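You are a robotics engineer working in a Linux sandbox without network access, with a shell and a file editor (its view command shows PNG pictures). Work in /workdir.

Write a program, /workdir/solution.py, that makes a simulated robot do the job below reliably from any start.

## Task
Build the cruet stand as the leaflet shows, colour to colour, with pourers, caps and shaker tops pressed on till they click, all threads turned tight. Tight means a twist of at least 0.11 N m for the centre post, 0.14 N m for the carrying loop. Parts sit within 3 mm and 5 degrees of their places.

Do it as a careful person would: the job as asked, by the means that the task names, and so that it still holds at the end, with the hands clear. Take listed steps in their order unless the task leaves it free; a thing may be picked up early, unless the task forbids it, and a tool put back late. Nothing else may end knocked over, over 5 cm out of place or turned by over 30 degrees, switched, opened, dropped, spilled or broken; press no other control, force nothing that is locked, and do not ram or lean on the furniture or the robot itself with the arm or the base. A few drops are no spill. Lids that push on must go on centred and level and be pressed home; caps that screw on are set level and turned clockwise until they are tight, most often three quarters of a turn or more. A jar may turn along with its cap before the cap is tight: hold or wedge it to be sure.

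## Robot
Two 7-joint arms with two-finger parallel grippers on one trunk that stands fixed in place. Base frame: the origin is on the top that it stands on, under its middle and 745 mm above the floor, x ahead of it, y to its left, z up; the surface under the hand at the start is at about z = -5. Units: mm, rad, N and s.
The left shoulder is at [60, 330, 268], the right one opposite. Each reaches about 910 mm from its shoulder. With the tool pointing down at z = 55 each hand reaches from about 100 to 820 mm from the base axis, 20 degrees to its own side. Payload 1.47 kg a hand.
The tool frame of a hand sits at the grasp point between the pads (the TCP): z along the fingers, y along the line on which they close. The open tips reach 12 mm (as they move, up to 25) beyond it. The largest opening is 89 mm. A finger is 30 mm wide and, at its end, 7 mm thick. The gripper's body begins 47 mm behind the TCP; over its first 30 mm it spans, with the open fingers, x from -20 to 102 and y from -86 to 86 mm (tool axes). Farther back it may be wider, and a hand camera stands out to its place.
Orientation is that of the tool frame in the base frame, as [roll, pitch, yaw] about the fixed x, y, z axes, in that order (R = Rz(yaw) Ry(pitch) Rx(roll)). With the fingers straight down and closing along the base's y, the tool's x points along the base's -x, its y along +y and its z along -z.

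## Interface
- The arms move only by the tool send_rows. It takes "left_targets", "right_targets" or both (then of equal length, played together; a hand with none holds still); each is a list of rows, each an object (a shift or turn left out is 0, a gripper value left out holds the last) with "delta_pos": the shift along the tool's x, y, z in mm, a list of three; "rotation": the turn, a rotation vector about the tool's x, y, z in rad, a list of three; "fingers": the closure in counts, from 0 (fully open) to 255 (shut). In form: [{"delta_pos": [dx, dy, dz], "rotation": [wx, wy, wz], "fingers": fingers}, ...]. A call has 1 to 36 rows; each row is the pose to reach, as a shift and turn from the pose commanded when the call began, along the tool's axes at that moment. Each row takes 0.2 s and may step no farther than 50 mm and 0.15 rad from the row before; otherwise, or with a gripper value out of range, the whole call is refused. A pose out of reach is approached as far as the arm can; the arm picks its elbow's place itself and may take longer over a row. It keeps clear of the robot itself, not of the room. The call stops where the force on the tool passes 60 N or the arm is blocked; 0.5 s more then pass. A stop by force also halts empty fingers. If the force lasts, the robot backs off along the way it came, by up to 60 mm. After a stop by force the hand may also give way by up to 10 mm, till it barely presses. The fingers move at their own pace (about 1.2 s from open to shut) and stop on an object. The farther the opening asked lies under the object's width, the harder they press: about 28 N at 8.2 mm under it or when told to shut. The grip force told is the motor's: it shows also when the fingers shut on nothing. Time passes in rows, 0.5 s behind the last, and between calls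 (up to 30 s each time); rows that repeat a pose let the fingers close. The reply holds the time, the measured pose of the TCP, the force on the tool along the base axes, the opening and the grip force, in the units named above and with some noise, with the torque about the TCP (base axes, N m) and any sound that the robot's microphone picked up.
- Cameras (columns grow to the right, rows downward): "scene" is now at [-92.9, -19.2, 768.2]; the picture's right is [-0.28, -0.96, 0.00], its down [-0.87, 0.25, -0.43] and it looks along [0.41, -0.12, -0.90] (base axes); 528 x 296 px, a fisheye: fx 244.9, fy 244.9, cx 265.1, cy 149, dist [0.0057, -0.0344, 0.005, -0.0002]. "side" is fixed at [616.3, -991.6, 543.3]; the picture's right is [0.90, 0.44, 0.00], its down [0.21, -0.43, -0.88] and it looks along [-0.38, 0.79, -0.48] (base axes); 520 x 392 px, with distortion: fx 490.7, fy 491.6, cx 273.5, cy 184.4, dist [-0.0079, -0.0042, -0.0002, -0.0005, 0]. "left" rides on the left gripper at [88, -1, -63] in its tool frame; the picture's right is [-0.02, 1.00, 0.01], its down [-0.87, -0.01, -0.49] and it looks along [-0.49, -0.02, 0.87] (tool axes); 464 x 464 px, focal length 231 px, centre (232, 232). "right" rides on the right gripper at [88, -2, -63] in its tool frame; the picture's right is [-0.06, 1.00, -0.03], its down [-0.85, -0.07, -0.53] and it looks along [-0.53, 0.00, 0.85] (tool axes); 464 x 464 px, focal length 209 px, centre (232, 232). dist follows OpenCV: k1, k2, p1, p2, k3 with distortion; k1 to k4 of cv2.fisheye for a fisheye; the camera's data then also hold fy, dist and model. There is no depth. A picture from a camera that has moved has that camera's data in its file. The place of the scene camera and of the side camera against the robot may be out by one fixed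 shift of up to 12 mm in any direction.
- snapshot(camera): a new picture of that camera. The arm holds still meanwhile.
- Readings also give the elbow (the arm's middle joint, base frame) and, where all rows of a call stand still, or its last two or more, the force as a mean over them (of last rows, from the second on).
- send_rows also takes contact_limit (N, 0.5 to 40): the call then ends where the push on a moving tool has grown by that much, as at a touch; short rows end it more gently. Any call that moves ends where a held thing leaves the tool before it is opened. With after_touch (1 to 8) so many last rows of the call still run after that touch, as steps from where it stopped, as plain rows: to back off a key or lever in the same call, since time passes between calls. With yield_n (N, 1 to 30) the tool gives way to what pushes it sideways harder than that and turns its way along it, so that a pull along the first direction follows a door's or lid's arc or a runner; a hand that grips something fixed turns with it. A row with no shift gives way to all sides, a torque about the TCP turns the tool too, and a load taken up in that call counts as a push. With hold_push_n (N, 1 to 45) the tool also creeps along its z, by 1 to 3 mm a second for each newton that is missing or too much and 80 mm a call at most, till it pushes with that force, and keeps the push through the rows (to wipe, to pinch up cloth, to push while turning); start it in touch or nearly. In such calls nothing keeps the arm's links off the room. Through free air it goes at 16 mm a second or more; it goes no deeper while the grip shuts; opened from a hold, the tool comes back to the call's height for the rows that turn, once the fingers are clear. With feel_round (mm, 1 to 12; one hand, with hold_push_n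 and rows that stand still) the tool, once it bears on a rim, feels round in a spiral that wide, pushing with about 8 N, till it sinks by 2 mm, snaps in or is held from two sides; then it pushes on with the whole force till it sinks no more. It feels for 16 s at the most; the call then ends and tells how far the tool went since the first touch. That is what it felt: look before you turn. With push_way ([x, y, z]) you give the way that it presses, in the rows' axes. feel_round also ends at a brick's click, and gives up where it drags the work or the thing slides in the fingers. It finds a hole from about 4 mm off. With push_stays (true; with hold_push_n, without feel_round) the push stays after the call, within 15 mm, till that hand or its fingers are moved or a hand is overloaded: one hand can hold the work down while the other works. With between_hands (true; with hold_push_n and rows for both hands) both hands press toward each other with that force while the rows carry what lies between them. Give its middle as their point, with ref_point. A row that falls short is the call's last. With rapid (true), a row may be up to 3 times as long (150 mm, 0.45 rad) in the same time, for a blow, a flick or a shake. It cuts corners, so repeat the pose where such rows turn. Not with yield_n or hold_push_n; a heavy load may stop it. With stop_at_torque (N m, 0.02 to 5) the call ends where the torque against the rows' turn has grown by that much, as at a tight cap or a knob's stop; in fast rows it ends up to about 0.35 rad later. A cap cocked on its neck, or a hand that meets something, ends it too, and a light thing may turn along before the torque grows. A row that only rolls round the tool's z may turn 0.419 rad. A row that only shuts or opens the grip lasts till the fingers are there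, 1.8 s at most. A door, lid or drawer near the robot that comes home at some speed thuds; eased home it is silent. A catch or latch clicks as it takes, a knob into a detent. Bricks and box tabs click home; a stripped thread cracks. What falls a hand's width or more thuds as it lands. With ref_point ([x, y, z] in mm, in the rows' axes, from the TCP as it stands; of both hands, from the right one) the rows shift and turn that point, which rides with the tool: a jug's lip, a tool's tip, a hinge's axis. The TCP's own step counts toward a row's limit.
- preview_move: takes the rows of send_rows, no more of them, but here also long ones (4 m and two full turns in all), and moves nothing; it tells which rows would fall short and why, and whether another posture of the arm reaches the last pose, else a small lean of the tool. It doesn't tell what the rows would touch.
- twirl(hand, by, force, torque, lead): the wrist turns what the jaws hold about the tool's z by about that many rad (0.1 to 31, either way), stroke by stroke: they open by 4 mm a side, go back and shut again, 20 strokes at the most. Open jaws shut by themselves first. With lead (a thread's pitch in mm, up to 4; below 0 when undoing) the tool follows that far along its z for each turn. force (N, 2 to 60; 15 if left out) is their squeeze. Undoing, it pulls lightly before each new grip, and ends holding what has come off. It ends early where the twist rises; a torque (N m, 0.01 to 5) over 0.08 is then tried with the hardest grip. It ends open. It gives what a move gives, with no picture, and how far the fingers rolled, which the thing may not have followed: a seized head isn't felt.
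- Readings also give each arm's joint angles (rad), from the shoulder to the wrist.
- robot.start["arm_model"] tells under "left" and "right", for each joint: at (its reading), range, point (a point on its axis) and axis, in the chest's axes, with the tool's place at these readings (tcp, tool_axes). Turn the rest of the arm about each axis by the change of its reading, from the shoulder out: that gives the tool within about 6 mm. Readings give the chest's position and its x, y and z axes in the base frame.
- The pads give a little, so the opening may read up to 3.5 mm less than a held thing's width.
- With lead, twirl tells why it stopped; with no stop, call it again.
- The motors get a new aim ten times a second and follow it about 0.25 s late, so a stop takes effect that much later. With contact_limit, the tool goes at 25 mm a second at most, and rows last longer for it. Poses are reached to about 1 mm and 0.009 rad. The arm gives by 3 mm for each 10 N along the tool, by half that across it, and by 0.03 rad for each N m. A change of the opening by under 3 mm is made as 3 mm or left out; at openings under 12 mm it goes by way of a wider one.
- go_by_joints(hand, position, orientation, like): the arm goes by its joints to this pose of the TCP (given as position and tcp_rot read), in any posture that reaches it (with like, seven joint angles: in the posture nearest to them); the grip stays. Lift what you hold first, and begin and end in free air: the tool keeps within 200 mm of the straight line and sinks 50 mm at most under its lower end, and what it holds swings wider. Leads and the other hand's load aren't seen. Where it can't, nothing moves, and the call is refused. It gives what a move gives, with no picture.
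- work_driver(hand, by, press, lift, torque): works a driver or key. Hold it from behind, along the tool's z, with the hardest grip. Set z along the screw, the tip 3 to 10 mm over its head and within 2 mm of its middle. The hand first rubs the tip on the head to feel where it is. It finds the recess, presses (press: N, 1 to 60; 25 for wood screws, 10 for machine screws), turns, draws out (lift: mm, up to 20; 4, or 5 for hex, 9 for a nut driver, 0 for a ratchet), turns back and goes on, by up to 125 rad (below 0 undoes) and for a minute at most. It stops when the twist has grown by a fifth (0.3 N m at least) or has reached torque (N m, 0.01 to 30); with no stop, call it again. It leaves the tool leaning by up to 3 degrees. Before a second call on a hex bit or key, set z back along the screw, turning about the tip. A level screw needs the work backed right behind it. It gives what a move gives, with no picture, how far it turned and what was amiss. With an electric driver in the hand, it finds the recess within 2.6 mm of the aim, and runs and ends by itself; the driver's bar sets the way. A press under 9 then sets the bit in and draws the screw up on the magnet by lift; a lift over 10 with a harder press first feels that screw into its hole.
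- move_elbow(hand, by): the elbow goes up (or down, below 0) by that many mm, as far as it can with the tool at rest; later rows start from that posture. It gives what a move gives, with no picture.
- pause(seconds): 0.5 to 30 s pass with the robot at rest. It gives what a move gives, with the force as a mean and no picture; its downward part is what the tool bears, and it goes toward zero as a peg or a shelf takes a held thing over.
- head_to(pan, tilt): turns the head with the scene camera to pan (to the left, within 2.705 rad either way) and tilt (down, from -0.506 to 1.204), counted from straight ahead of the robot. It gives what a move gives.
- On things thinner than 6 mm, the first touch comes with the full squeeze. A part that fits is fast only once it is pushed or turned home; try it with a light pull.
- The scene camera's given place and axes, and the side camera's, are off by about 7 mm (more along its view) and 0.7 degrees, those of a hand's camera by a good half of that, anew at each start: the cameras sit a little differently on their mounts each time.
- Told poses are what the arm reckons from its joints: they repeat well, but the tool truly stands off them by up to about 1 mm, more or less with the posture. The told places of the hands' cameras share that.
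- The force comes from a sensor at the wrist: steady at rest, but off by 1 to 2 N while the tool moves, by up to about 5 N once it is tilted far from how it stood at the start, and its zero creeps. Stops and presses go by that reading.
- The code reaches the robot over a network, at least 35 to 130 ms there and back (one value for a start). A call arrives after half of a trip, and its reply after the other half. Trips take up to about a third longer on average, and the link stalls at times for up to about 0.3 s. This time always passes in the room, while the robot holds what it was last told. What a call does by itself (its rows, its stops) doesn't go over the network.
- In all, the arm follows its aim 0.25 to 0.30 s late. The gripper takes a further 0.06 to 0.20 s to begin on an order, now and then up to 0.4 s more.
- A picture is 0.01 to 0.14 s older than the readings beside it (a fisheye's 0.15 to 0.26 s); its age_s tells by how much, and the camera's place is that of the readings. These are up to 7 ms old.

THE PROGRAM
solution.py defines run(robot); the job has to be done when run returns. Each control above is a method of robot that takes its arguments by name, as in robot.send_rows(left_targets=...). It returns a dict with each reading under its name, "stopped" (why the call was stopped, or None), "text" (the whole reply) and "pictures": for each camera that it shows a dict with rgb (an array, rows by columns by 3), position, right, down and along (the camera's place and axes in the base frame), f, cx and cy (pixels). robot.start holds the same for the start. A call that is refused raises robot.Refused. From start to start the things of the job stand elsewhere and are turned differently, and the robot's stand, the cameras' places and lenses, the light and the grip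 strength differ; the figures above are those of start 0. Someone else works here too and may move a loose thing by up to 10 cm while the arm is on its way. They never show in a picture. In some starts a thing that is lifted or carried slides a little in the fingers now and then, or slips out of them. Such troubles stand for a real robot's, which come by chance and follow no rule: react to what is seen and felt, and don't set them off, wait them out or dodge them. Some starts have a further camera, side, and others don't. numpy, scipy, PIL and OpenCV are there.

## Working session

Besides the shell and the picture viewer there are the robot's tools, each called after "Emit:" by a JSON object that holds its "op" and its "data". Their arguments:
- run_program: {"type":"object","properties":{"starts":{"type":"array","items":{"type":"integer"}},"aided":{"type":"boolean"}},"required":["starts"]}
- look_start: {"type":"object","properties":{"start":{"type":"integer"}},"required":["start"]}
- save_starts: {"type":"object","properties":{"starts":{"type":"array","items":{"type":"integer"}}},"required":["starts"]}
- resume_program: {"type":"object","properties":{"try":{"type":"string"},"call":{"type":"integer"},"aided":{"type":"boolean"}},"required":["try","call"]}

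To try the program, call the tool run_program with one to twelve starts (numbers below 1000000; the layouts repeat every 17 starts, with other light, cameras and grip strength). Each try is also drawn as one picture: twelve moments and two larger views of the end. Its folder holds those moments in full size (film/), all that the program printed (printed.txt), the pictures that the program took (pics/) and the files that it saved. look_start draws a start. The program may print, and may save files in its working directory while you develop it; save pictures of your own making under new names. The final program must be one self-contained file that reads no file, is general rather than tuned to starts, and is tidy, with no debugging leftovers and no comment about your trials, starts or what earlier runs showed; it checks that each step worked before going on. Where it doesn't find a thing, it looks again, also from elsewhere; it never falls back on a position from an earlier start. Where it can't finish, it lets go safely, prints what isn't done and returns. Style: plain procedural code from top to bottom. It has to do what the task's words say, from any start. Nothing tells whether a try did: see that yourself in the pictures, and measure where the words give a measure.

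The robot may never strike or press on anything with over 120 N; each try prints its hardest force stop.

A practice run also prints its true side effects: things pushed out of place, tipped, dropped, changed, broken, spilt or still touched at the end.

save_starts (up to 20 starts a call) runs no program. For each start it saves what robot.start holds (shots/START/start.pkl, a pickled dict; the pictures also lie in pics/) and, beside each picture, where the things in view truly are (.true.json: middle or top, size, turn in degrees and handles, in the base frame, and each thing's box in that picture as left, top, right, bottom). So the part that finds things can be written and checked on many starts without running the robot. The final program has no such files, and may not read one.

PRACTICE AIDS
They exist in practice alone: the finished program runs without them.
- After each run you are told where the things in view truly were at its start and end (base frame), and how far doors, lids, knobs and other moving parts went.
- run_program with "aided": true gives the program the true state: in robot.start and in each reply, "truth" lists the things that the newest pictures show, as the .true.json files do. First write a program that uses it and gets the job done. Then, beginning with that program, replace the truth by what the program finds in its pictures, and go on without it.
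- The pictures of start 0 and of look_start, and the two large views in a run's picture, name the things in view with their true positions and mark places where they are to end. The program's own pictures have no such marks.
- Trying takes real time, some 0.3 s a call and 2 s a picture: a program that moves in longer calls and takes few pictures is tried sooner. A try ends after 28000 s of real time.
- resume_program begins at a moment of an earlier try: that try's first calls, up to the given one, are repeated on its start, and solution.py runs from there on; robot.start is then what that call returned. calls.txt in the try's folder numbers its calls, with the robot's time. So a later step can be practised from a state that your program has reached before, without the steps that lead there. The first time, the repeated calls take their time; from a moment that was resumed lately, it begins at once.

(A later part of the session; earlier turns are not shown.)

```bash
cd /workdir; cat dev/p3_eye.py dev/p4_shape.py dev/p5_parts.py
```

```text
# ---------------------------------------------------------------- pictures

def camera(view):
    """The place and the axes of a view's camera, corrected by how it sits on its mount."""
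    mount = W['mount'][view['hand']]
    return view['place'] + view['axes'] @ mount[:3], view['axes'] @ Rot.from_rotvec(mount[3:]).as_matrix()


def project(view, X):
    eye, axes = camera(view)
    d = (X - eye) @ axes
    return d[..., :2] / np.maximum(d[..., 2:], 1.0) * view['f'] + view['centre']


def sample(image, pixels):
    """The image's values at the pixels; 0 outside of it."""
    flat = pixels.reshape(-1, 2).astype(np.float32)
    rows = np.pad(flat, ((0, 1000 - len(flat) % 1000), (0, 0))).reshape(-1, 1000, 2)
    values = cv2.remap(image, np.clip(rows, -9, 9000), None, cv2.INTER_LINEAR)
    return values.reshape((-1,) + image.shape[2:])[:len(flat)].reshape(pixels.shape[:-1] + image.shape[2:])


BALL = unit(np.random.default_rng(0).normal(size=(100, 3)))


def cover(view, mask, balls):
    """Clears the mask where the hull of some balls (x, y, z, radius) stands in the picture."""
    eye, axes = camera(view)
    X = (balls[:, None, :3] + balls[:, None, 3:] * BALL).reshape(-1, 3)
    X = X[(X - eye) @ axes[:, 2] > 10]
    if len(X) > 2:
        cv2.fillConvexPoly(mask, cv2.convexHull(project(view, X).astype(np.int32)), 0)


def edge_field(rgb):
    """The edges of a picture as vectors of twice their normal's angle, 1 long where an edge is plain."""
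    level = 8 * (cv2.GaussianBlur(rgb.mean(2), (0, 0), 2)[..., None] + 20)
    gx, gy = cv2.Sobel(rgb, -1, 1, 0) / level, cv2.Sobel(rgb, -1, 0, 1) / level
    field = np.dstack([(gx * gx - gy * gy).mean(2), (2 * gx * gy).mean(2)])
    power = (gx * gx + gy * gy).mean(2)
    return cv2.GaussianBlur(field / (power[..., None] + 0.04 ** 2), (0, 0), 0.7)


def snap(hand):
    """A new view of a hand's camera. Its mask `clear` leaves out what the robot itself hides."""
    picture = W['robot'].snapshot(camera=hand)['pictures'][hand]
    rgb = cv2.GaussianBlur(np.asarray(picture['rgb'], np.float32), (0, 0), 0.7)
    view = dict(hand=hand, place=np.array(picture['position'], float), f=picture['f'], rgb=rgb,
                axes=Rot.from_matrix(np.c_[picture['right'], picture['down'], picture['along']]).as_matrix(),
                centre=np.array([picture['cx'], picture['cy']]) - 0.5, clear=np.zeros(rgb.shape[:2], np.float32))
    view['clear'][4:-4, 4:-4] = 1
    (p, R), balls = tool_pose(hand), hand_balls(opening(hand))
    for group in (balls[:20], balls[20:40], balls[40:43], balls[43:46], balls[46:64]):
        cover(view, view['clear'], np.c_[group[:, :3] @ R.T + p, 1.25 * group[:, 3] + 1])
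    view['edges'] = edges = edge_field(rgb)
    view['corners'] = cv2.GaussianBlur(np.linalg.norm(edges, axis=2), (0, 0), 6) - np.linalg.norm(cv2.GaussianBlur(edges, (0, 0), 6), axis=2)
    view['albedo'] = rgb / (2 * cv2.medianBlur(rgb.mean(2).astype(np.uint8), 101)[..., None].astype(np.float32) + 1)
    keep(view, picture)  # DEV
    return view


# For each colour: its hue and how far that may stray (degrees), and the saturation at which it begins.
HUES = dict(blue=(220, 25, 0.3), orange=(22, 11, 0.4), green=(132, 25, 0.25), yellow=(46, 11, 0.4), red=(1, 12, 0.4))


def likeness(rgb, colour):
    """How well pixels (1 is white) match a colour, from 0 to 1."""
    hue, saturation, value = cv2.cvtColor(np.float32(rgb).reshape(1, -1, 3), cv2.COLOR_RGB2HSV)[0].T
    if colour == 'black':
        match = np.clip((0.5 - value) / 0.2, 0, 1) * np.clip((0.6 - saturation) / 0.25, 0, 1)
    else:
        middle, stray, least = HUES[colour]
        match = np.exp(-0.5 * (((hue - middle + 180) % 360 - 180) / stray) ** 2) * np.clip((saturation - least) / 0.2, 0, 1)
    return match.reshape(np.shape(rgb)[:-1])


# ---------------------------------------------------------------- shapes

def solid(profile, at=(0, 0, 0), axis=UP):
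    """A turned body. Its profile is a polygon of (radius, height), counterclockwise."""
    profile = np.array(profile, float)
    mask = np.zeros((int(4 * profile[:, 1].max()) + 9, int(4 * profile[:, 0].max()) + 5), np.uint8)
    cv2.fillPoly(mask, [np.round((profile + [0, 1]) * 64).astype(np.int32)], 1, shift=4)
    return dict(profile=profile, at=np.array(at, float), axis=np.array(axis, float), mask=cv2.erode(mask, np.ones((3, 3))) > 0)


def tube(inner, outer, height, **place):
    return solid([(inner, 0), (outer, 0), (outer, height), (inner, height)], **place)


def inside(shape, X):
    hit = np.zeros(X.shape[:-1], bool)
    for s in shape:
        d = X - s['at']
        z = d @ s['axis']
        r = np.sqrt(np.maximum((d * d).sum(-1) - z * z, 0))
        rows, columns = s['mask'].shape
        hit |= s['mask'][np.clip(np.round(4 * z + 4).astype(int), 0, rows - 1), np.minimum(np.round(4 * r).astype(int), columns - 1)]
    return hit


def contours(s, eye):
    """Points on the rims and on the sides of a turned body as seen from eye, with their tangents."""
    a, profile = s['axis'], s['profile']
    height = (eye - s['at']) @ a
    u = eye - s['at'] - height * a + 1e-6
    distance, u = np.linalg.norm(u), unit(u)
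    v = np.cross(a, u)
    sides = np.roll(profile, -1, 0) - profile
    normals = unit(np.c_[sides[:, 1], -sides[:, 0]])
    points, tangents = [], []
    for i, ((r, z), (dr, dz)) in enumerate(zip(profile, sides)):
        angle = (np.arange(int(2 * r)) + 0.5) * 2 * np.pi / max(int(2 * r), 1)
        faces = [(distance * np.cos(angle) - r) * n[0] + (height - z) * n[1] > 0 for n in (normals[i - 1], normals[i])]
        angle = angle[(faces[0] != faces[1]) | (faces[0] & (normals[i - 1] @ normals[i] < 0.5))]
        out = np.cos(angle)[:, None] * u + np.sin(angle)[:, None] * v
        points.append(r * out + z * a)
        tangents.append(np.cross(a, out))
        cosine = (r + (height - z) * dr / dz) / distance if dz and r else 1
        for sign in (-1, 1) if abs(cosine) < 1 else ():
            out = cosine * u + sign * np.sqrt(1 - cosine ** 2) * v
            count = int(np.hypot(dr, dz) / 3 + 0.5)
            t = (np.arange(count)[:, None] + 0.5) / max(count, 1)
            points.append((r + t * dr) * out + (z + t * dz) * a)
            tangents.append(np.tile(unit(dr * out + dz * a), (count, 1)))
    return np.vstack(points) + s['at'], np.vstack(tangents)


def outline(shape, eye):
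    """The edges of a shape that show from eye: points, tangents, and which lie against the background."""
    X, T = (np.vstack(rows) for rows in zip(*(contours(s, eye) for s in shape)))
    ray, steps = unit(eye - X)[:, None], np.r_[1:12, 12:60:2, 60:150:5][:, None]
    shown = ~inside(shape, X[:, None] + ray * steps).any(1)
    X, T, ray = X[shown], T[shown], ray[shown]
    across = 0.8 * unit(np.cross(T, ray[:, 0]))
    behind = [inside(shape, Y[:, None] + ray * np.r_[-steps, [[0]], steps]).any(1) for Y in (X + across, X - across)]
    return X, T, behind[0] != behind[1]


def find_edges(view, image, X, T, reach):
    """For outline points: how a shift moves each across its edge, the way to that edge, and a weight."""
    across = unit(np.cross(T, camera(view)[0] - X))
    pixel = project(view, X)
    normal = unit(project(view, X + 0.1 * T) - pixel) @ [[0, 1], [-1, 0]]
    gain = ((project(view, X + 0.1 * across) - pixel) * normal).sum(1) * 10
    t = np.arange(-reach - 1, reach + 1.01, 0.25)
    values = sample(image, pixel[:, None] + normal[:, None] * t[:, None])
    slope, t = np.linalg.norm(values[:, 6:] - values[:, :-6], axis=2), t[3:-3]
    peak = np.argmax(slope * np.exp(-0.5 * (t / reach) ** 2), 1)
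    top = slope[np.arange(len(X)), peak]
    share = np.maximum(slope - 0.6 * top[:, None], 0) * (np.abs(t - t[peak, None]) < 1.3) + 1e-9
    weight = top ** 2 / (top ** 2 + 100) * (sample(view['clear'], pixel) > 0.99)
    return across * gain[:, None], (share * t).sum(1) / share.sum(1), weight


def fit(shape, p, R, views, spread, grey=1.0, mount_spread=1e-4, reaches=(4, 3, 2, 1.5, 1.5)):
    """Moves a shape till its outline lies on the edges in the views; also gives the share that does.

    spread tells how far it may shift along, and turn about, the base's axes. grey is the weight of
    brightness against colour. With mount_spread 1 the cameras' mounts are fitted along with it."""
    images = [view['rgb'] - (1 - grey) * view['rgb'].mean(2, keepdims=True) for view in views]
    stiffness = 0.25 / np.r_[spread, mount_spread * np.tile([4, 4, 5, 0.008, 0.008, 0.008], 2)] ** 2
    moved, share = np.r_[np.zeros(6), W['mount']['left'], W['mount']['right']] * (mount_spread == 1), 0.0
    for reach in reaches:
        rows, ways, weights, counts = [], [], [], []
        for view, image in zip(views, images):
            eye = camera(view)[0]
            X, T, outer = outline(shape, (eye - p) @ R)
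            X, T = X @ R.T + p, T @ R.T
            shift, way, weight = find_edges(view, image, X, T, reach)
            mounts = [np.hstack([shift @ view['axes'], np.cross(X - eye, shift) @ view['axes']]) * -(view['hand'] == hand) for hand in HANDS]
            rows.append(np.hstack([shift, np.cross(X - p, shift)] + mounts))
            ways.append(way)
            weights.append(weight * np.where(outer, 1, 0.4))
            counts.append(outer & (weight > 0))
        J, way, weight, counted = np.vstack(rows), np.hstack(ways), np.hstack(weights), np.hstack(counts)
        step = np.zeros(18)
        for _ in range(6):
            trust = weight / (1 + ((way - J @ step) / (0.35 * reach)) ** 2)
            step = np.linalg.solve(J.T @ (J * trust[:, None]) + np.diag(stiffness), J.T @ (trust * way) - stiffness * moved)
        moved += step
        p, R, share = p + step[:3], Rot.from_rotvec(step[3:6]).as_matrix() @ R, trust[counted].sum() / (counted.sum() + 10)
        W['mount']['left'] += step[6:12]
        W['mount']['right'] += step[12:]
    return p, R, share


# ---------------------------------------------------------------- the parts

# The wells, counterclockwise round the base. The first lies 30 degrees left of the board's x.
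COLOURS = ('blue', 'black', 'orange', 'green', 'yellow', 'red')
CRUETS, SHAKERS = ('black', 'blue', 'red', 'yellow'), ('green', 'orange')
WELLS = {colour: 60 * heading(np.radians(30 + 60 * k)) for k, colour in enumerate(COLOURS)}
BOTTLES, SMALL = ('cruet', 'shaker'), ('pourer', 'cap', 'top')
LYING, OVER = np.pi / 2, np.pi

# Each kind stands on z = 0 of its own frame. middle: the height of the point that it is sought by;
# rests: its tilt, and that point's height over the ground, in the ways that it can rest;
# paint: the radius and the heights at which it shows its colour; period: the turn after which it looks the same.
KINDS = dict(
    base=dict(shape=[tube(0, 25.4, 0.6, at=WELLS[colour] - 0.6 * UP) for colour in HUES], middle=0, period=2 * np.pi),
    plate=dict(shape=[tube(6.5, 14, 12)] + [tube(21.5, 25.5, 3.5, at=at) for at in WELLS.values()],
               radius=85.5, height=12, middle=6, rests=[(0, 14), (0, 7)], period=np.pi / 3, bulk=[(85.5, 0, 4), (14, 4, 12)]),
    cruet=dict(shape=[solid([(0, 0), (19.7, 0), (19.7, 74), (10.5, 88), (10.5, 102), (7.5, 102), (7.5, 88), (0, 88)])],
               radius=20, height=102, middle=70, rests=[(0, 70), (LYING, 20)], paint=(20, 40, 58),
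               bulk=[(20, 0, 77), (15.5, 77, 85), (10.5, 85, 102)]),
    shaker=dict(shape=[solid([(0, 0), (20, 0), (20, 67), (17.5, 70), (17.5, 78), (13.5, 78), (13.5, 68), (0, 68)])],
                radius=20, height=78, middle=65, rests=[(0, 65), (LYING, 20)], paint=(20, 38, 57)),
    top=dict(shape=[solid([(0, 9), (18, 9), (18, 0), (21.3, 0), (21.3, 11), (18.5, 13), (0, 13)])],
             radius=21.3, height=13, middle=6.5, rests=[(0, 6.5)], paint=(12, 13, 13)),
    loop=dict(shape=[tube(0, 12.5, 17), solid([(17 + 3 * np.cos(a), 3 + 3 * np.sin(a)) for a in np.arange(8) * np.pi / 4],
                                             at=(-3, 0, 36.5), axis=(1, 0, 0))],
              radius=20, height=57, middle=17, rests=[(1.815, 12), (0, 17)], period=np.pi, bulk=[(12.5, 0, 20), (20, 20, 57)]),
    post=dict(shape=[solid([(0, 0), (13.5, 0), (13.5, 4), (9, 4), (9, 33), (6, 33), (6, 133), (3, 133), (3, 143), (0, 143)])],
              radius=13.5, height=143, middle=30, rests=[(0, 30), (1.63, 11.7)], bulk=[(13.5, 0, 4), (9, 4, 33), (6, 33, 143)]),
    sleeve=dict(shape=[tube(6.7, 11.5, 89)], radius=11.5, height=89, middle=80, rests=[(0, 80), (LYING, 11.5)]),
    pourer=dict(shape=[solid([(0, 0), (6, 0), (7, 2), (7, 10), (12.3, 10), (12.3, 20), (3.7, 20), (3.7, 31), (2.3, 39), (0, 39)])],
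                radius=12.3, height=39, middle=15, rests=[(LYING, 12.3), (0, 15)], paint=(10, 14, 16),
                bulk=[(7, 0, 10), (12.3, 10, 20), (4, 20, 39)]),
    cap=dict(shape=[solid([(0, 19), (4.5, 19), (4.5, 0), (9.5, 0), (9.5, 21), (7.5, 23), (0, 23)])],
             radius=9.5, height=23, middle=11.5, rests=[(LYING, 9.5), (0, 11.5), (OVER, 11.5)], paint=(8, 8, 15)))

PARTS = ['post', 'plate', 'sleeve', 'loop'] + [f'{colour} {kind}' for kind, colours in (
    ('cruet', CRUETS), ('shaker', SHAKERS), ('pourer', CRUETS), ('cap', CRUETS), ('top', SHAKERS)) for colour in colours]


def kind_of(name):
    return name.split()[-1]


def colour_of(name):
    return name.split()[0]


def middle_of(name):
    part = W['parts'][name]
    return part['p'] + KINDS[kind_of(name)]['middle'] * part['R'][:, 2]


def part_blocks(name):
    part, kind = W['parts'][name], KINDS[kind_of(name)]
    return [block(part['p'] + (low + high) / 2 * part['R'][:, 2], [0, 0, (high - low) / 2], radius, part['R'])
            for radius, low, high in kind.get('bulk', [(kind['radius'], 0, kind['height'])])]


def part_balls(name):
    """Balls round a part, in its own frame."""
    kind = KINDS[kind_of(name)]
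    if name == 'plate':
        return np.array([[*(r * heading(a) + 4 * UP), 12] for r in (40, 76) for a in np.arange(0, 6.2, 17 / r)])
    return np.array([[0, 0, z, kind['radius'] + 2] for z in np.linspace(6, kind['height'] - 6, int(kind['height'] / 12))])


# ---------------------------------------------------------------- the board

BOARD_TOP, BOARD_THICKNESS = -16.6, 8.0


def on_board(X):
    """Points given in the board's frame, whose origin is the base's middle at the height of the wells' rims."""
    p, R = W['board']
    return np.asarray(X, float) @ R.T + p


def board_block(low, high, radius=0.0):
    low, high = np.array(low, float), np.array(high, float)
    return block(on_board((low + high) / 2 + BOARD_TOP * UP), (high - low) / 2, radius, W['board'][1])


def ground(X):
    """The points of the board or of the table under X."""
    top = W['board'][0][2] + BOARD_TOP
    X = X * [1, 1, 0] + top * UP
    return X - BOARD_THICKNESS * UP * (block_distance(board_block([-132, -451, -8], [234, 451, 0]), X) > 0.5)[..., None]


def grid(middle, half_x, half_y, step):
    x, y = (np.arange(-(half // step), half // step + 1) * step for half in (half_x, half_y))
    return np.stack(np.meshgrid(x, y, 0.0, indexing='ij'), -1)[:, :, 0] + middle


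# ---------------------------------------------------------------- finding parts in pictures

@lru_cache(maxsize=None)
def sketch(kind, toward):
    """Some points of a kind's outline as seen from a direction, and second ones a little along its edges."""
    X, T, outer = outline(KINDS[kind]['shape'], KINDS[kind]['middle'] * UP + 280 * unit(toward))
    order = np.r_[np.arange(len(X)), np.flatnonzero(outer)]
    pick = order[np.linspace(0, len(order) - 1, 40 if kind in SMALL else 70).astype(int)]
    return np.stack([X[pick], X[pick] + 0.3 * T[pick]])


def match(kind, middles, R, views):
    """How well a kind's outline lies on the views' edges, for many places of its middle."""
    total, weight = np.zeros(len(middles)), np.full(len(middles), 0.1)
    for view in views:
        toward = (camera(view)[0] - middles) @ R
        worth = sample(np.maximum(view['clear'], kind in ('base', 'plate')), project(view, middles))
        worth = worth * np.minimum(250 ** 2 / (toward ** 2).sum(1), 2)
        near = worth > 0.25
        if not near.any():
            continue
        toward, spin = unit(toward[near]), 1.0
        if 'period' not in KINDS[kind]:
            spin = np.exp(1j * bearing(toward.T))[:, None, None]
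            toward = np.c_[np.hypot(toward[:, 0], toward[:, 1]), 0 * toward[:, 1], toward[:, 2]]
        steps = np.round(toward * (4 if 'period' in KINDS[kind] else 16))
        _, first, which = np.unique(steps @ [1, 40, 1600], return_index=True, return_inverse=True)
        X = np.stack([sketch(kind, tuple(steps[i])) for i in first])[which]
        flat = (X[..., 0] + 1j * X[..., 1]) * spin
        X = np.stack([flat.real, flat.imag, X[..., 2] - KINDS[kind]['middle']], -1)
        pixels = project(view, (X.reshape(-1, 3) @ R.T).reshape(X.shape) + middles[near, None, None])
        dx, dy = np.moveaxis(pixels[:, 1] - pixels[:, 0], -1, 0)
        (cosine, sine), clear = np.moveaxis(sample(view['edges'], pixels[:, 0]), -1, 0), sample(view['clear'], pixels[:, 0])
        total[near] -= worth[near] * (clear * (cosine * (dx * dx - dy * dy) + sine * 2 * dx * dy) / (dx * dx + dy * dy + 1e-12)).mean(1)
        weight[near] += worth[near] * clear.mean(1)
    return total / weight


def promise(name, X, views):
    """How much the views suggest a part's middle at each point, by colour or by a wealth of edges."""
    total, weight = 0, 0.3
    for view in views:
        pixels = project(view, X)
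        worth = sample(view['clear'], pixels) * np.minimum(400 ** 2 / ((X - camera(view)[0]) ** 2).sum(1), 3)
        if kind_of(name) in SMALL:
            cue = cv2.GaussianBlur(likeness(view['albedo'], colour_of(name)), (0, 0), 2.5) * np.sqrt(view['corners'] + 0.01)
        elif kind_of(name) in BOTTLES:
            cue = cv2.GaussianBlur(np.minimum(view['albedo'].min(2), 0.8), (0, 0), 4)
        else:
            cue = view['corners']
        total, weight = total + worth * np.sqrt(sample(cue, pixels).clip(0)), weight + worth
    return total / weight


def tint(kind, p, R, views):
    """The colour of a part in a pose, with 1 for white."""
    radius, low, high = KINDS[kind]['paint']
    total, weight = np.full(3, 1e-4), 1e-4
    for view in views:
        toward = camera(view)[0] - p - high * R[:, 2]
        side = unit(toward) - (unit(toward) @ R[:, 2]) * R[:, 2]
        ring = p + radius * np.array([turn(R[:, 2], a) @ unit(side) for a in np.linspace(-0.9, 0.9, 7)])
        pixels = project(view, ring + np.linspace(low, high, 7)[:, None, None] * R[:, 2])
        worth, colours = 1e5 * sample(view['clear'], pixels).min() / (toward @ toward), sample(view['albedo'], pixels)
        if kind in BOTTLES:
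            # A label is judged against the white body under it, and by its darker parts, which bear no print.
            below = project(view, ring + 24 * R[:, 2])
            colours = (colours / (sample(view['albedo'], below) + 0.01)).reshape(-1, 3)
            colours = colours[np.argsort(colours.min(1))[:25]]
            worth *= (side @ side) ** 2 * sample(view['clear'], below).min()
        total, weight = total + worth * np.median(colours.reshape(-1, 3), 0), weight + worth
    return total / weight


def merit(name, p, R, views):
    """How well the views show a part in a pose, by its outline and its colour."""
    kind = kind_of(name)
    score = match(kind, p[None] + KINDS[kind]['middle'] * R[:, 2], R, views)[0]
    if 'paint' in KINDS[kind]:
        score *= 0.4 + 0.6 * min(1, 2 * likeness(tint(kind, p, R, views), colour_of(name)))
    return score


def best_poses(name, middles, axes, views, count):
    """The distinct poses, of all with these middles and axes, in which a part matches best: (merit, p, R)."""
    kind, best = kind_of(name), []
    scores = np.array([match(kind, middles, R, views) for R in axes])
    while len(best) < count and scores.max() > -1:
        k, i = np.unravel_index(scores.argmax(), scores.shape)
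        p = middles[i] - KINDS[kind]['middle'] * axes[k][:, 2]
        best.append((merit(name, p, axes[k], views), p, axes[k]))
        scores[:, np.linalg.norm(middles - middles[i], axis=1) < 18] = -1
    return best


def search(name, places, views, count=3):
    """The poses in which a part matches best, resting over any of the places: (merit, p, R), best first."""
    kind, info, found = kind_of(name), KINDS[kind_of(name)], []
    for tilt, height in info['rests']:
        middles = ground(places) + height * UP
        if len(middles) > 400:
            middles = middles[np.argsort(-promise(name, middles, views))[:250 if kind in SMALL else 1500]]
        period = 2 * np.pi if np.sin(tilt) > 0.3 else info.get('period', 0.01)
        step = 8 / max(info['radius'], info['middle'], info['height'] - info['middle'], 24)
        axes = [turn(UP, yaw) @ turn([0, 1, 0], tilt) for yaw in np.linspace(0, period, int(period / step) + 1, endpoint=False)]
        found = sorted(found + best_poses(name, middles, axes, views, count), key=lambda f: -f[0])
        if info['height'] > 50 and found[0][0] > 0.38:
            break
    return found[:count]


def block_balls(b):
    """Points whose hull is a block."""
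    ring = np.array([heading(a) for a in np.arange(0.2, 6.28, 0.39)])
    X = np.vstack([np.sign(ring) * b['half'] + b['radius'] * ring + z * UP for z in (-b['half'][2], b['half'][2])])
    return np.c_[X @ b['axes'].T + b['middle'], np.full(len(X), 2.0)]


def without(views, blocks):
    """Copies of the views in which the blocks are masked out."""
    views = [dict(view, clear=view['clear'].copy()) for view in views]
    for view in views:
        for b in blocks:
            cover(view, view['clear'], block_balls(b))
    return views
```

```bash
cd /workdir; cat dev/p6_survey.py
```

```text
# ---------------------------------------------------------------- what stands around

def ground_blocks():
    """The table and the board, with the board's nests, pegs and strips."""
    blocks = [board_block([-900, -900, -100], [900, 900, -BOARD_THICKNESS]), board_block([-132, -451, -20], [234, 451, 0]),
              board_block([62, 289, 0], [218, 301, 8]), board_block([115, 199, 0], [165, 211, 8])]
    blocks += [board_block([x, y, 0], [x, y, 9], 13) for x, y in ((-75, 255), (-75, 190), (-70, -270), (-70, -335))]
    return blocks + [board_block([x, y, 0], [x, y, 15], 5) for x, y in ((55, -145), (140, 265))]


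def standing_blocks(but=()):
    """All that stands on the table or beside it, but for some parts."""
    held = [grip['name'] for grip in W['held'].values()]
    parts = [b for name in W['parts'] if name not in but and name not in held for b in part_blocks(name)]
    return robot_blocks() + W['fixtures'] + [block(W['base'][0] - 10 * UP, [0, 0, 10], 92)] + parts


def obstacles(but=()):
    if 'board' not in W:
        return robot_blocks() + [block([400, 0, 0], [600, 900, 170])]
    walls = [board_block([-1500, 750, -800], [1500, 900, 1500]), block([-500, 0, 0], [120, 2000, 1500])]
    return ground_blocks() + standing_blocks(but) + walls + W['unseen']


def held_balls(hand):
    if hand not in W['held']:
        return np.zeros((0, 4))
    grip = W['held'][hand]
    balls = part_balls(grip['name'])
    return np.c_[balls[:, :3] @ grip['R'].T + grip['p'], balls[:, 3]]


# ---------------------------------------------------------------- looking

CAMERA_AT, CAMERA_RAY = np.array([88.0, 0, -63]), np.array([-np.sin(0.35), 0, np.cos(0.35)])


def nearer_hand(X):
    return 'left' if X[1] > 0 else 'right'


def look(hand, target, distance, wish, but=()):
    """A view of a point from about a distance, or None. wish(way to the camera, tool axes) rates the poses."""
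    if not park(other_hand(hand)):
        return None
    R = np.array([tool_axes(yaw, tilt) for tilt in (-0.55, -0.35, -0.15, 0.1, 0.35, 0.7, 0.95, 1.15)
                  for yaw in np.arange(12) * np.pi / 6] * 3)
    farther = np.repeat([1, 1.25, 1.6], len(R) // 3)
    way = -R @ CAMERA_RAY
    p = target + distance * farther[:, None] * way - R @ CAMERA_AT
    blocks = obstacles()
    gap = tool_gaps(p, R, np.vstack([hand_balls(opening(hand)), held_balls(hand), [45, 0, -30, 30], [0, 0, -15, 25]]), blocks).min(1)
    sight = gaps(target + way[:, None] * np.linspace(25, distance, 14)[:, None], np.zeros(14), standing_blocks(but)).min(1)
    cost = wish(way, R) + 5 * (farther - 1) + 0.3 * np.clip(12 - sight, 0, 16) + np.where(gap > 18, 0, np.inf)
    for some in np.array_split(np.argsort(cost)[:np.isfinite(cost).sum()], [30, 100]):
        if len(some):
            q, strain = find_postures(hand, p[some, None], R[some, None], blocks)
            total = cost[some] + strain + 0.4 * np.abs(q - joints(hand)).max(1)
            for k in np.argsort(total)[:3]:
                if np.isfinite(total[k]) and travel(hand, q[k]):
                    return snap(hand)
    return None


def look_round(hand, target, distance, count, but=(), slant=0.6, views=()):
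    """Adds views of a point, each from a new direction, slant off the vertical."""
    views = list(views)
    for _ in range(count):
        had = [unit(camera(view)[0] - target) for view in views]
        view = look(hand, target, distance, lambda way, R: 8 * (np.arccos(way[:, 2].clip(0, 1)) - slant) ** 2
                    + sum(12 * np.maximum(way @ other - 0.6, 0) for other in had), but)
        views += [view] if view else []
    return views


# ---------------------------------------------------------------- the survey

RIMS = KINDS['base']['shape']


def blend(X, views, cue):
    """The mean over the views of a cue (a function of a view's pixels) at each point."""
    total, weight = 0, 0.3
    for view in views:
        pixels = project(view, X)
        clear = sample(view['clear'], pixels)
        total, weight = total + clear * cue(sample(view['rgb'], pixels) / (2 * np.median(view['rgb'][::8, ::8]))), weight + clear
    return total / weight


def find_base(views):
    """The base's rough pose, from the colours of its wells: (score, p, R)."""
    X, best = grid([380, 0, 18], 400, 600, 4), (0, None, None)
    maps = {colour: blend(X, views, lambda rgb: likeness(rgb, colour)) for colour in HUES}
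    spots = {colour: cv2.GaussianBlur(m, (0, 0), 3) - cv2.GaussianBlur(m, (0, 0), 9) for colour, m in maps.items()}
    for yaw in np.arange(0, 6.28, 0.08):
        R = turn(UP, yaw)
        score = sum(np.sqrt(np.roll(spots[c], -np.round(R @ WELLS[c] / 4)[:2].astype(int), (0, 1)).clip(0)) for c in HUES)
        if score.max() > best[0]:
            best = (score.max(), X.reshape(-1, 3)[score.argmax()], R)
    return best


def calibrate():
    """Finds the base, and from many views of it how each camera sits on its hand. Gives those views."""
    views, score = [], 0
    for roll in (1.5, 0.0, -1.5):
        for hand, inward in zip(HANDS, (-roll, roll)) if score < 2.4 else ():
            q = np.r_[W['park'][hand][:6], inward]
            if travel(hand, q) or park(other_hand(hand)) and travel(hand, q):
                views.append(snap(hand))
                score, p, R = find_base(views)
    log('base', score, p)  # DEV
    if score < 1.8:
        return []
    W['board'] = W['base'] = fit(RIMS, p, R, views, [20, 20, 3, 1e-4, 1e-4, 0.3], 0.1, 1, (5, 4, 3, 2))[:2]
    W['unseen'] = [board_block([-250, -700, 0], [400, 700, 150]), board_block([340, -350, 0], [600, 350, 240])]
    choose_parks(p[1])
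    for hand in HANDS:
        ahead = bearing(p - W['arm'][hand]['point'][0])
        for yaw, tilt, distance in ((2.1, -0.35, 250), (0.5, -0.35, 250), (0.3, 0.95, 330), (-1.0, 0.35, 270), (-2.1, -0.35, 250)):
            wanted = tool_axes(ahead + yaw, tilt)
            view = look(hand, W['base'][0], distance, lambda way, R: 6 * (3 - (R * wanted).sum((1, 2))))
            views += [view] if view else []
    p, R, share = fit(RIMS, *W['base'], views, [20, 20, 10, 1e-4, 1e-4, 0.3], 0.1, 1, (9, 7, 5, 3, 2, 1.5, 1.5))
    log('calibrated', p, np.degrees(bearing(R[:, 0])), share, *[W['mount'][h] * [1, 1, 1, 200, 200, 200] for h in HANDS])  # DEV
    W['board'] = W['base'] = (p, R)
    return views if share > 0.3 else []


def find_fixtures(views):
    """The leaflet, which leans back behind the board, and any other large pale thing on the table."""
    slope = turn([0, 1, 0], -np.radians(50))
    sheet = on_board(grid([70, 0, 0], 60, 480, 4) @ slope.T + [253, 0, BOARD_TOP - BOARD_THICKNESS])
    pale = blend(sheet, views, lambda rgb: rgb.min(-1) / (rgb.max(-1) + 0.01) * np.minimum(rgb.min(-1), 0.6)).mean(0)
    y = 4 * np.convolve(pale, np.ones(105), 'same').argmax() - 480
    middle = slope @ [150, 0, -35] + [253, y, BOARD_TOP - BOARD_THICKNESS]
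    W['fixtures'] = [block(on_board(middle), [152, 214, 38], 0, W['board'][1] @ slope), board_block([380, y - 214, -8], [470, y + 214, 130])]
    places = grid([50, -30, BOARD_TOP + 10], 330, 650, 8)
    pale = blend(on_board(places), without(views, standing_blocks()), lambda rgb: (rgb[..., 1] > 0.58) & (rgb[..., 0] > 0.92 * rgb[..., 1]))
    pale = (cv2.blur(np.float32(pale), (7, 7)) > 0.75) & (ground(on_board(places))[..., 2] < W['board'][0][2] + BOARD_TOP - 1)
    count, labels = cv2.connectedComponents(pale.astype(np.uint8))
    for X in (places[labels == label] for label in range(1, count)):
        if len(X) > 25:
            W['fixtures'].append(board_block([*X.min(0)[:2], -8], [*X.max(0)[:2], 35], 18))
            log('pale', X.min(0), X.max(0))  # DEV
    log('leaflet', y)  # DEV


def free_places(places, but=()):
    places = places.reshape(-1, 3)
    for b in standing_blocks(but):
        places = places[block_distance(b, ground(places) + 10 * UP) > 4]
    return places


def find_parts(names, places, views):
    """Looks for parts over the places; what is found hides no false match for the next."""
    for kind in ('plate', 'shaker', 'cruet', 'top', 'cap', 'pourer', 'loop', 'post', 'sleeve'):
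        for name in (name for name in names if kind_of(name) == kind):
            found = search(name, free_places(places), without(views, standing_blocks()), 6 if kind in BOTTLES else 3)
            score, p, R = found[0]
            log('found', name, score, p, R[:, 2], [round(f[0], 2) for f in found[1:]])  # DEV
            if score > 0.1:
                W['parts'][name] = dict(p=p, R=R)


def scan_table():
    views = []
    for x, y in ((150, -220), (170, -450), (-110, -470), (-150, -200), (-150, 200), (-110, 450), (150, 450), (150, 220)):
        target = on_board([x, y, BOARD_TOP])
        for hand in (nearer_hand(target), other_hand(nearer_hand(target))):
            view = look(hand, target, 290, lambda way, R: 20 * (1 - way[:, 2]))
            if view:
                views.append(view)
                break
    return views


def table_places():
    return on_board(grid([40, -20, 0], 340, 640, 3.5))


def survey():
    views = calibrate()
    if not views:
        return False
    views += scan_table()
    W['board'] = W['base'] = fit(RIMS, *W['base'], views, [20, 20, 10, 1e-4, 1e-4, 0.3], 0.1, 1, (2, 1.5, 1.5))[:2]
    log('calibrated', W['base'][0], *[W['mount'][h] * [1, 1, 1, 200, 200, 200] for h in HANDS])  # DEV
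    find_fixtures(views)
    find_parts(PARTS, table_places(), views[2:])
    W['unseen'] = []
    for hand in (other_hand(nearer_hand(W['base'][0])), nearer_hand(W['base'][0])):
        views += look_round(hand, W['base'][0], 140, 2)
    W['board'] = W['base'] = fit(RIMS, *W['base'], without(views, [b for name in W['parts'] for b in part_blocks(name)]), [20, 20, 10, 1e-4, 1e-4, 0.3], 0.1, 1, (3, 2, 1.5, 1.5))[:2]
    log('calibrated', W['base'][0], *[W['mount'][h] * [1, 1, 1, 200, 200, 200] for h in HANDS])  # DEV
    return True
```

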